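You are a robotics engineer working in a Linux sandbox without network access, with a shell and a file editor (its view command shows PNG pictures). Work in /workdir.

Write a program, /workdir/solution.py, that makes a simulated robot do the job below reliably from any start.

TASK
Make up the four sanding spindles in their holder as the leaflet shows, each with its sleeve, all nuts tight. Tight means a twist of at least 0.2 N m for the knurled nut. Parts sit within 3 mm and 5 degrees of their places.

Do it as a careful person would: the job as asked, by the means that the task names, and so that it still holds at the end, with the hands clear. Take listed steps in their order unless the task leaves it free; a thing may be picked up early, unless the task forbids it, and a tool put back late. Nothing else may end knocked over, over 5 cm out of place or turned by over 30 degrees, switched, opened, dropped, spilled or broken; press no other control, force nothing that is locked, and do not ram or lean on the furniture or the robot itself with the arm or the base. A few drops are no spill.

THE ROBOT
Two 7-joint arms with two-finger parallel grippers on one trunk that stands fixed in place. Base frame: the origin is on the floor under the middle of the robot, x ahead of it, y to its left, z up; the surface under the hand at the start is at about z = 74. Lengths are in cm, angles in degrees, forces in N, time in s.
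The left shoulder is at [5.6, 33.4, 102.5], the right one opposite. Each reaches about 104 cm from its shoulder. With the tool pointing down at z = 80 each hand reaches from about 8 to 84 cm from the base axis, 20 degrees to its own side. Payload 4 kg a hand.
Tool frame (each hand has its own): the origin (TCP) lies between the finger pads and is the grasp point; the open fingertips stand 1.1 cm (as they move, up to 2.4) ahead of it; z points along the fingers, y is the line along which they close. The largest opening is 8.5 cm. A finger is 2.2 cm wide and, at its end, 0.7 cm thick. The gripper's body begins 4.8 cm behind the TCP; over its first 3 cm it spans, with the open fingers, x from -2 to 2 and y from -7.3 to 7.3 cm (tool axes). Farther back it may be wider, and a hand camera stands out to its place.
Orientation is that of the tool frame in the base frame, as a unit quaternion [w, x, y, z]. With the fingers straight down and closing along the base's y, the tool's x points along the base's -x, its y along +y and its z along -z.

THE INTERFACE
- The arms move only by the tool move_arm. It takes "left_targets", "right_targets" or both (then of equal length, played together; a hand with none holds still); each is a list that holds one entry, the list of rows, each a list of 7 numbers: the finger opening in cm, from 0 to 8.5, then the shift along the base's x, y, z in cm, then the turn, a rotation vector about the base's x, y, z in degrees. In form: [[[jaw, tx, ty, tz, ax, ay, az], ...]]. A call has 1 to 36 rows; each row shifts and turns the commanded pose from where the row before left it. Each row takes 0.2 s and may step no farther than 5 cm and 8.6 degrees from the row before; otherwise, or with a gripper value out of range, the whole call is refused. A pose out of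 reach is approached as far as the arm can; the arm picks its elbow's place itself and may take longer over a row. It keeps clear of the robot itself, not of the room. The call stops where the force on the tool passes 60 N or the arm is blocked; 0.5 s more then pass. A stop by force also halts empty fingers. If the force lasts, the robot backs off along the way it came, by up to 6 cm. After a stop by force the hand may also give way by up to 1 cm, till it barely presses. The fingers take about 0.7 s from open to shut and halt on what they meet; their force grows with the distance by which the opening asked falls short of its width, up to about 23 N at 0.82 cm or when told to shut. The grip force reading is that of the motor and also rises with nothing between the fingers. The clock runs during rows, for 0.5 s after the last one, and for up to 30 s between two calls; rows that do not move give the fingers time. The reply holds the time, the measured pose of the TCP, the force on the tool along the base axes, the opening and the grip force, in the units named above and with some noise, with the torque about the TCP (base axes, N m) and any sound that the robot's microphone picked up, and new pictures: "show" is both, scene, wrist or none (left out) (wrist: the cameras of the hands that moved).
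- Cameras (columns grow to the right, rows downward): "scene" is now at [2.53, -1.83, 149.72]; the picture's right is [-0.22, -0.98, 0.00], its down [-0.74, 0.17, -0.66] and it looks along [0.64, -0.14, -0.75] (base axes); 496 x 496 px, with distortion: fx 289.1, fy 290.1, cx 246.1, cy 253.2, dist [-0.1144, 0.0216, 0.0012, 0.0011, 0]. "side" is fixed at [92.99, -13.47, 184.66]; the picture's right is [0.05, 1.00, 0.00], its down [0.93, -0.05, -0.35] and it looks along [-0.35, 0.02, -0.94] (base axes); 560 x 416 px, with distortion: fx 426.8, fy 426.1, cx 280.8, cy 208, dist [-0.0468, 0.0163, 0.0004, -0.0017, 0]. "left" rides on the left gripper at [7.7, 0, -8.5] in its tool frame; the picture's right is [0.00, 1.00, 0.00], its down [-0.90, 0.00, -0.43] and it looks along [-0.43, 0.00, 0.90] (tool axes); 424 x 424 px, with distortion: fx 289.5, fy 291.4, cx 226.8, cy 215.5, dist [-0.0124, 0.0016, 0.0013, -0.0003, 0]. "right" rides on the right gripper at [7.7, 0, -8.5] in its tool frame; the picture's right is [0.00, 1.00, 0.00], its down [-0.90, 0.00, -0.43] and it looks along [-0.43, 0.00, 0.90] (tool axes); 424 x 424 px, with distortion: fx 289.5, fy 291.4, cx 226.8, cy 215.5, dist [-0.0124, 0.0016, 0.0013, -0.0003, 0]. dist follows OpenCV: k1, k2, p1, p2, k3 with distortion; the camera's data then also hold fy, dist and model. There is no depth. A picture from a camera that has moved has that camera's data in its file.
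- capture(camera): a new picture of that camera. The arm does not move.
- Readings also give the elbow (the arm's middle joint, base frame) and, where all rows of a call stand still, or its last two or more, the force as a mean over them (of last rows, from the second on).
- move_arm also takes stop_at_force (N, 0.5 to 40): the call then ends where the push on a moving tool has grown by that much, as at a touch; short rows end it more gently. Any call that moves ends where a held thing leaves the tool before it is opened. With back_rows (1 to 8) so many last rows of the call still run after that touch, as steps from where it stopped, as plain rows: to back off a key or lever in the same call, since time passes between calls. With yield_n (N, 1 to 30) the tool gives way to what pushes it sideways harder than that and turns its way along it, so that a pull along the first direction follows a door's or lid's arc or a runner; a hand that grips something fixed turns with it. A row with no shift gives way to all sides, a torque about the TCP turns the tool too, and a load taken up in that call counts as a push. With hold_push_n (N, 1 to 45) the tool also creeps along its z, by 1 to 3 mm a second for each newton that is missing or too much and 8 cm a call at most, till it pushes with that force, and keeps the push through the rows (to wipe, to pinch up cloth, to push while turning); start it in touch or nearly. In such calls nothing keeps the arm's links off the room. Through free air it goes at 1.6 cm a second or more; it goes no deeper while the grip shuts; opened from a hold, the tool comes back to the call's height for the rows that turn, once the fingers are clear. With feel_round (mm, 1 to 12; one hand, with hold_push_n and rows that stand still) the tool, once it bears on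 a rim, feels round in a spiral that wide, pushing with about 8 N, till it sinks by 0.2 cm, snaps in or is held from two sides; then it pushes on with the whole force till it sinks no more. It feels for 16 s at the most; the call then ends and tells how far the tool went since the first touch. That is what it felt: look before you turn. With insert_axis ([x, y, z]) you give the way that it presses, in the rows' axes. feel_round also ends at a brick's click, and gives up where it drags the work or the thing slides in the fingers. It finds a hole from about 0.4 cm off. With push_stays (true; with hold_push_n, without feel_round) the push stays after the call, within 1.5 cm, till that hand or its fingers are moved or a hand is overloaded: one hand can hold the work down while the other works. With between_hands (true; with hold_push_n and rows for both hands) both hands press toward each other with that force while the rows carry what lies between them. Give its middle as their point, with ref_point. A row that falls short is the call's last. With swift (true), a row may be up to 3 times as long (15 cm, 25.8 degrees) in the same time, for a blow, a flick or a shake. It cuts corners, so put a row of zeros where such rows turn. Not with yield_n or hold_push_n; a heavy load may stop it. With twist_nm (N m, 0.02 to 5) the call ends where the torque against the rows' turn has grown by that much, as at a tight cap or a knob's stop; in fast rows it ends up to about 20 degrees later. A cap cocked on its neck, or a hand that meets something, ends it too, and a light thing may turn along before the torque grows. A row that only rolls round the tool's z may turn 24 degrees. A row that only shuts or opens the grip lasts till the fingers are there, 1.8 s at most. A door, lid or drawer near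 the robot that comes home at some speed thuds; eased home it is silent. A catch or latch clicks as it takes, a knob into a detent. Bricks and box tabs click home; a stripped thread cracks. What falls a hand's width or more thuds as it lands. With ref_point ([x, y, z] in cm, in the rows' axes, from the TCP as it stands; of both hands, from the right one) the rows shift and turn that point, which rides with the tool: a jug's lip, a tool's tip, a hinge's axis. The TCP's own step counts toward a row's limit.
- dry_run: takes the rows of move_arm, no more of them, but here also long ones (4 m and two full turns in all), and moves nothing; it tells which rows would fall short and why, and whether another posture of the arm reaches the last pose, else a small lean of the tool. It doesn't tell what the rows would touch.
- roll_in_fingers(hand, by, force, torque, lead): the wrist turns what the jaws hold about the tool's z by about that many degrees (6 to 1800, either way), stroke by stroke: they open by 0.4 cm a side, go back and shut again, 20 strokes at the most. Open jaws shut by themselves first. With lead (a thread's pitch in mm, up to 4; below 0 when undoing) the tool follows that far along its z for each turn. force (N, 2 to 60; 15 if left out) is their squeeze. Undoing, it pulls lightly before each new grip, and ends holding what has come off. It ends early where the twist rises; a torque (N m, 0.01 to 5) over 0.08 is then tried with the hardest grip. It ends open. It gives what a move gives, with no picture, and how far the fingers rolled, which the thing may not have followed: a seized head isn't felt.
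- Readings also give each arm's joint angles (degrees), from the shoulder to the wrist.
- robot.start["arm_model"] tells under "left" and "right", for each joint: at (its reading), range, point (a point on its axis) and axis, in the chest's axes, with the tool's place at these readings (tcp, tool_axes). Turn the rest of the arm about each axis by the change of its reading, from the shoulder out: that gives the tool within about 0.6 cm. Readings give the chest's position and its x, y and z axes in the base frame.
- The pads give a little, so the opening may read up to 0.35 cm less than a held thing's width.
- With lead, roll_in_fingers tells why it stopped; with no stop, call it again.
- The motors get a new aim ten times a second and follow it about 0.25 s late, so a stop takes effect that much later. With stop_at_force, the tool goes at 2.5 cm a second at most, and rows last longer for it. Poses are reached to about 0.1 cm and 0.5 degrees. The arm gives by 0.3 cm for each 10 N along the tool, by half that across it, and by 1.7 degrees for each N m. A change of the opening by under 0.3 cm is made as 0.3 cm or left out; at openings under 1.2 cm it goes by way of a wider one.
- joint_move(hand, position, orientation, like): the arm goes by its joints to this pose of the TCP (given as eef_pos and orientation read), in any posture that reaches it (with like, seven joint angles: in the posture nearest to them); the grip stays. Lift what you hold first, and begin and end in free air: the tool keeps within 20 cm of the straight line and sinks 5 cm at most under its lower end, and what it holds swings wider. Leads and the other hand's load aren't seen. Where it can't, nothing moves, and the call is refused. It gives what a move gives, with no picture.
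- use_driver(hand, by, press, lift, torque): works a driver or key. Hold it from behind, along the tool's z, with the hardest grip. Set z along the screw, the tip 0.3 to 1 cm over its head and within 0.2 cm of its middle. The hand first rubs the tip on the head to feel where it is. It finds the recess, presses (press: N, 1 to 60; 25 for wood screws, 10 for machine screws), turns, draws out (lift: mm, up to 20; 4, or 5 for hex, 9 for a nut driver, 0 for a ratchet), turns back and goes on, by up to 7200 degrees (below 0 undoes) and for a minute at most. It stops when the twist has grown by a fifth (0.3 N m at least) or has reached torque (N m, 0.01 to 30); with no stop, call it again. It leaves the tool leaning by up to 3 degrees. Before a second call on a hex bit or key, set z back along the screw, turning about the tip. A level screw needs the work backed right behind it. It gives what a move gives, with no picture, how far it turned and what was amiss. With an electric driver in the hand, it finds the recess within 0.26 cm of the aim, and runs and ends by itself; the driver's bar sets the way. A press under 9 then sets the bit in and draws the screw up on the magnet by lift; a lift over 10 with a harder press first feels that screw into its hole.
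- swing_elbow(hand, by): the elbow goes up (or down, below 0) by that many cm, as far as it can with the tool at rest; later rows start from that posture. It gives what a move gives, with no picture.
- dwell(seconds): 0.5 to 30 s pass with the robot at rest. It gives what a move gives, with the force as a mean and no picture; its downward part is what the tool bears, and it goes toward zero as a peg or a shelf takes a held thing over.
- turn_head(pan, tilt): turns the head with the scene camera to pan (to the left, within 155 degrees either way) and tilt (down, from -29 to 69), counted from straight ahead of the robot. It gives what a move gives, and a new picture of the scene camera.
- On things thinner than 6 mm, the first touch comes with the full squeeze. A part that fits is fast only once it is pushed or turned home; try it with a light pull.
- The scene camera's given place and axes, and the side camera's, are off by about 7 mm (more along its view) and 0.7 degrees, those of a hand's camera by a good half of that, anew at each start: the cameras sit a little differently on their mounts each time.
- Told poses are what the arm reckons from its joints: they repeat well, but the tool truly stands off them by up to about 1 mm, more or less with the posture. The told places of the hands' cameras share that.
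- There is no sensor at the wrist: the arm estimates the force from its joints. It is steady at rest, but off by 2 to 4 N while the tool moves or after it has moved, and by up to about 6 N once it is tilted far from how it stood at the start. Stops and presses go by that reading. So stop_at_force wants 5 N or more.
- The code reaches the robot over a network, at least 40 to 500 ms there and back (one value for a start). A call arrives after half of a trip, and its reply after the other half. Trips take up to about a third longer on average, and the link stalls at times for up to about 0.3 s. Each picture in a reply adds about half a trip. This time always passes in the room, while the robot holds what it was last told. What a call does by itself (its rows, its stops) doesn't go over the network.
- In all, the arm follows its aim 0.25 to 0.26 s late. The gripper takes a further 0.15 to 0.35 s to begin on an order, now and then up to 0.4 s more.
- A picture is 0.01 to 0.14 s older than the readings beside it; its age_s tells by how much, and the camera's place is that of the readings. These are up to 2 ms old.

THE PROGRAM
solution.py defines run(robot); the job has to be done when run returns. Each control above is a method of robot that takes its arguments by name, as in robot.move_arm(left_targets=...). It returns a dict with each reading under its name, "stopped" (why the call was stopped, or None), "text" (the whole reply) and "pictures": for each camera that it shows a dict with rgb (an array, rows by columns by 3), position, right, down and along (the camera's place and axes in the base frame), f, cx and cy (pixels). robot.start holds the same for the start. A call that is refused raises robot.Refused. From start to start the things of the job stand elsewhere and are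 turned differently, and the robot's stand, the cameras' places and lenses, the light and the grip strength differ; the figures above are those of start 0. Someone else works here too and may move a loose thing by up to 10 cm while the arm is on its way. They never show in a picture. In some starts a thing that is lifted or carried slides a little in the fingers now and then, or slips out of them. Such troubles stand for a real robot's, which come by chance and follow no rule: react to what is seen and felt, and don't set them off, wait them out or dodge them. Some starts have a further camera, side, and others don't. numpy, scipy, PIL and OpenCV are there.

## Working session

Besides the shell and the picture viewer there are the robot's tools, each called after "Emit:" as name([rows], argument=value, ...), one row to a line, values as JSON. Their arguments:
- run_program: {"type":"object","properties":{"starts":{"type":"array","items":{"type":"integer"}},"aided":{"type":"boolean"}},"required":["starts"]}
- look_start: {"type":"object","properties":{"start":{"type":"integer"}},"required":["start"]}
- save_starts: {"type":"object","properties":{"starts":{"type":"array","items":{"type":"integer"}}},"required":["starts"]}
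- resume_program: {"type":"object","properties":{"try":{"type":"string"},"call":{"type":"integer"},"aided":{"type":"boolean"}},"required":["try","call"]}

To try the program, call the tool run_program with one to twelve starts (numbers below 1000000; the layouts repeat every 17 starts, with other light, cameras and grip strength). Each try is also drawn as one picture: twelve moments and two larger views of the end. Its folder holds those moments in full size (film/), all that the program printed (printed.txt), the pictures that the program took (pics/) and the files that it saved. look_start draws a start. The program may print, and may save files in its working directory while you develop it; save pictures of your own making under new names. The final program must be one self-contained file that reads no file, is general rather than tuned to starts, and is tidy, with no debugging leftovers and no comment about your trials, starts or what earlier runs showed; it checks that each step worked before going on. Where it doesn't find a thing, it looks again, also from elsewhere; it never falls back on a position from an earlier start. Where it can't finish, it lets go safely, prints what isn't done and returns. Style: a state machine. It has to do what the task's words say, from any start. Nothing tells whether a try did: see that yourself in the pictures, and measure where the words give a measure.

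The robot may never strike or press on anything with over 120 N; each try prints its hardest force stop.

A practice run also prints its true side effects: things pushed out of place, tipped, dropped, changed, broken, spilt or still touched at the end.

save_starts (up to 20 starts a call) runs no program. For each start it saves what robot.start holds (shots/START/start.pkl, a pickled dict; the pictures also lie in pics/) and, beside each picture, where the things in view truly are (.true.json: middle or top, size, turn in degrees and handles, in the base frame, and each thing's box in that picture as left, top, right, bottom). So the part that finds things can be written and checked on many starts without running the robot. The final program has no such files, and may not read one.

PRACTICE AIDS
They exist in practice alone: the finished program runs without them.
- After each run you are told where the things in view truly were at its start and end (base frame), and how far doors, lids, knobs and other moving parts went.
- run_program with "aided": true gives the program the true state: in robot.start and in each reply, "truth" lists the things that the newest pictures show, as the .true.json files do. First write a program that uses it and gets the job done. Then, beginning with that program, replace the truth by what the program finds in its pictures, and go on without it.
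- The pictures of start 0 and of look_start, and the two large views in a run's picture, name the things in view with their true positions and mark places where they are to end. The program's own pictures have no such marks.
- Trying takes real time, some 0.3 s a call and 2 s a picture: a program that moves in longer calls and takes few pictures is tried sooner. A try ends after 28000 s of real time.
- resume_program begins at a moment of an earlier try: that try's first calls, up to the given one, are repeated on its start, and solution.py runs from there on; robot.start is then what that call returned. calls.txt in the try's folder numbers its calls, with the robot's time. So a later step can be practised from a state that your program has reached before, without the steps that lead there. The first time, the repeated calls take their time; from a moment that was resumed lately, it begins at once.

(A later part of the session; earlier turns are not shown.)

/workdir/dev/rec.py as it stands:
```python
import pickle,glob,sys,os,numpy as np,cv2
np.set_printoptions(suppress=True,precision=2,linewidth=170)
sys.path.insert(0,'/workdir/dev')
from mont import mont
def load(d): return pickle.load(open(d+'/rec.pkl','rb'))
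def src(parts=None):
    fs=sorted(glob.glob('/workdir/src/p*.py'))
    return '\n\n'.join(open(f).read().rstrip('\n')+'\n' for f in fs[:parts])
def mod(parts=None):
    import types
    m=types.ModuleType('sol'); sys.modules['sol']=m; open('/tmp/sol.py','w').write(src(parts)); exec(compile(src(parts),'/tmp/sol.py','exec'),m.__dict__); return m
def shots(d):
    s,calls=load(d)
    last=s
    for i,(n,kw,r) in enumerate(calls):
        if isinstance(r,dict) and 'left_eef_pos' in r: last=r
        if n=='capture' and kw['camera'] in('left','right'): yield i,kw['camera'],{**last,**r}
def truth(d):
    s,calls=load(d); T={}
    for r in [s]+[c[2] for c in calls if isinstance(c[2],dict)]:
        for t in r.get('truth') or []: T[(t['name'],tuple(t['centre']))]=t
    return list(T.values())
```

View /workdir/dev/m208.png

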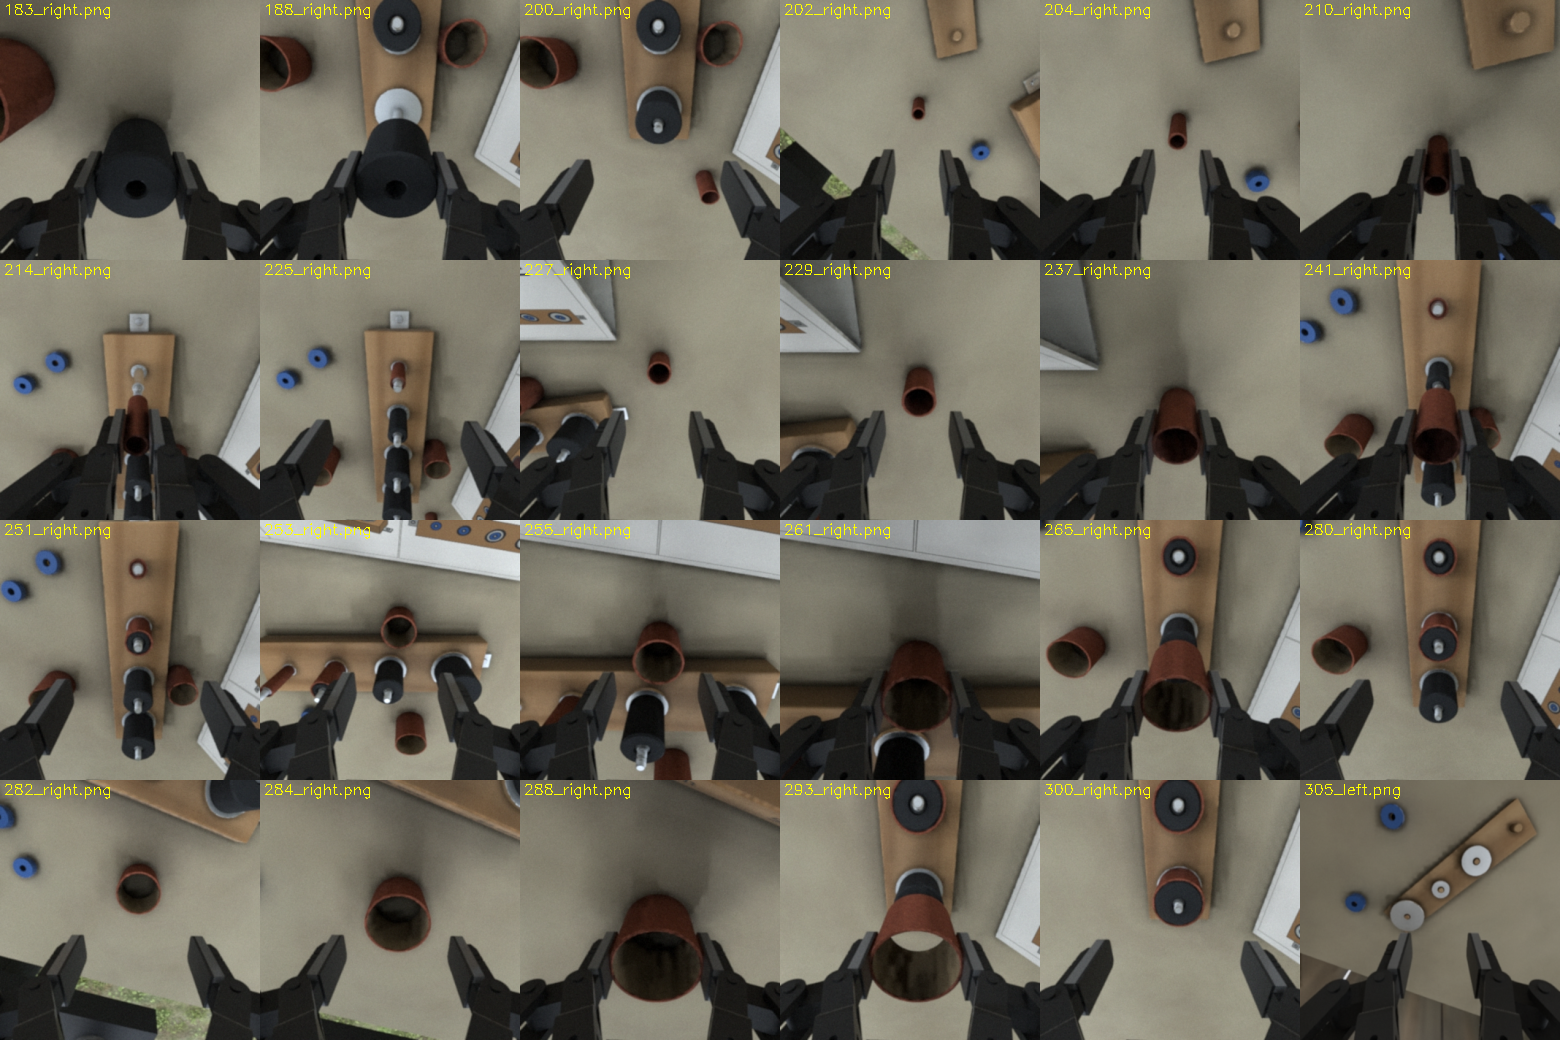

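View /workdir/dev/mend.png

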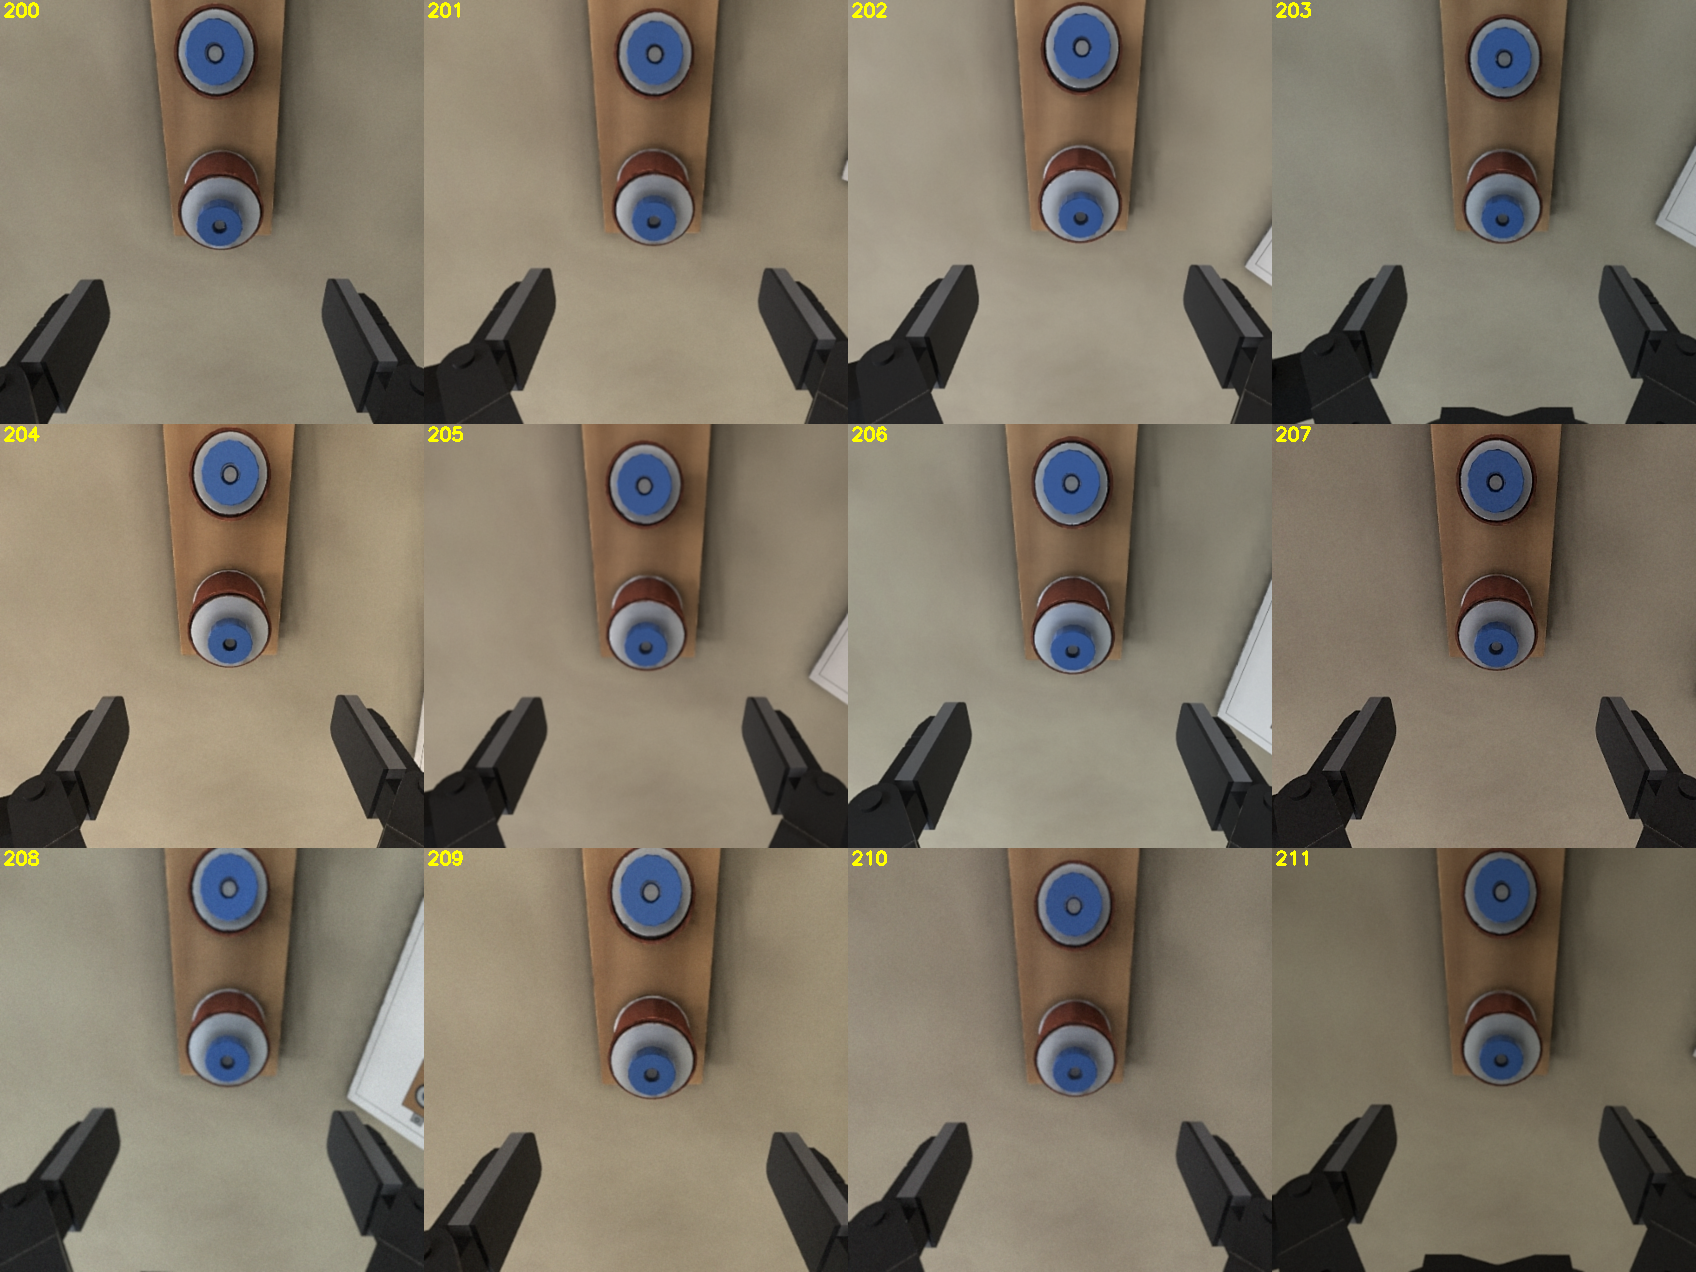

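```bash
cd /workdir; cat dev/cl.py; for s in 200 209; do echo == $s; grep -n -i -E "left the tool|stopped" runs/032_start$s/calls.txt | head; done; sed -n 1,5p runs/032_start200/calls.txt; for s in 200 209; do echo == $s;  ls runs/032_start$s/pics | grep png | sort -n | tail -42 | tr '\n' ' '; done; ls runs/032_start200/pics | tail -3; cat runs/032_start200/pics/$(ls runs/032_start200/pics | grep json | tail -1)
```

```text
# cl.py run a b : calls a..b (1-based) with joints
from rec import *
r,s=sys.argv[1].split('_'); d=f'/workdir/runs/{int(r):03d}_start{s}'
st,calls=load(d)
for i in range(int(sys.argv[2])-1,min(int(sys.argv[3]),len(calls))):
    n,kw,r=calls[i]
    h=kw.get('hand') or kw.get('camera') or ('left' if 'left_targets' in kw else 'right')
    if isinstance(r,str): print(i+1,n,r); continue
    o={k:v for k,v in kw.items() if 'targets' not in k and k not in('hand','camera')}
    if n=='move_arm':
        R=np.array(kw[h+'_targets'][0]); o['rows']=len(R); o['sum']=R[:,1:].sum(0).round(1).tolist(); o['jaw']=round(R[-1,0],2)
    if h+'_eef_pos' not in r: print(i+1,n,h); continue
    print(i+1,n,h[0],o,'->',r[h+'_eef_pos'],'J',np.round(r[h+'_joint angles']).astype(int).tolist(),'E',np.round(r[h+'_elbow']).astype(int).tolist(),'F',r[h+'_ft_force'],'o',r[h+'_opening'],(r['stopped'] or '')[:100], r['text'][r['text'].find('out of reach')-120:][:330].replace('\n',' ') if 'out of reach' in r['text'] else '')
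== 200
== 209
1 2.5 s move_arm
2 3.7 s swing_elbow
3 6.1 s move_arm
4 7.0 s swing_elbow
5 9.3 s move_arm
== 200
476_right.png 484_right.png 489_right.png 499_right.png 504_left.png 506_left.png 514_left.png 518_left.png 532_right.png 534_right.png 539_right.png 544_right.png 631_right.png 637_left.png 639_left.png 644_left.png 646_left.png 654_left.png 658_left.png 671_right.png 674_right.png 682_right.png 687_right.png 781_right.png 787_left.png 789_left.png 797_left.png 802_left.png 815_right.png 817_right.png 825_right.png 830_right.png 920_right.png 922_right.png 924_right.png 932_right.png 935_right.png 944_right.png 946_right.png 952_right.png 957_right.png 1047_right.png == 209
494_right.png 581_right.png 586_left.png 588_left.png 596_left.png 600_left.png 612_right.png 614_right.png 623_right.png 628_right.png 742_right.png 744_right.png 746_right.png 754_right.png 757_right.png 765_right.png 767_right.png 775_right.png 780_right.png 870_right.png 876_left.png 878_left.png 886_left.png 892_left.png 903_right.png 905_right.png 911_right.png 918_right.png 920_right.png 922_right.png 926_right.png 928_right.png 930_right.png 932_right.png 934_right.png 939_right.png 942_right.png 950_right.png 952_right.png 956_right.png 961_right.png 1045_right.png 952_right.png
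957_right.json
957_right.png
{"position": [52.88, -18.09, 96.44], "right": [1.0, -0.0008, -0.0028], "down": [0.0005, -0.9013, 0.4331], "along": [-0.0029, -0.4331, -0.9013], "f": 289.5, "cx": 226.8, "cy": 215.5, "fy": 291.4, "dist": [-0.0124, 0.0016, 0.0013, -0.0003, 0], "model": "radial", "age_s": 0.039}
```

```bash
cd /workdir; python3 - <<'E'
import cv2,numpy as np
def sheet(s,names,out):
    ims=[]
    for n in names:
        im=cv2.imread(f'runs/032_start{s}/pics/{n}.png'); cv2.putText(im,f'{s} {n}',(3,16),0,0.6,(0,255,255),2); ims.append(im)
    while len(ims)%4: ims.append(ims[0]*0)
    cv2.imwrite(out,np.vstack([np.hstack(ims[k:k+4]) for k in range(0,len(ims),4)]))
sheet(200,'637_left 639_left 644_left 646_left 922_right 924_right 932_right 935_right 944_right 946_right 952_right 957_right'.split(),'dev/ma.png')
sheet(209,'911_right 918_right 920_right 922_right 926_right 928_right 930_right 932_right 934_right 939_right 942_right 950_right'.split(),'dev/mb.png')
E
```

```text
(no output)
```

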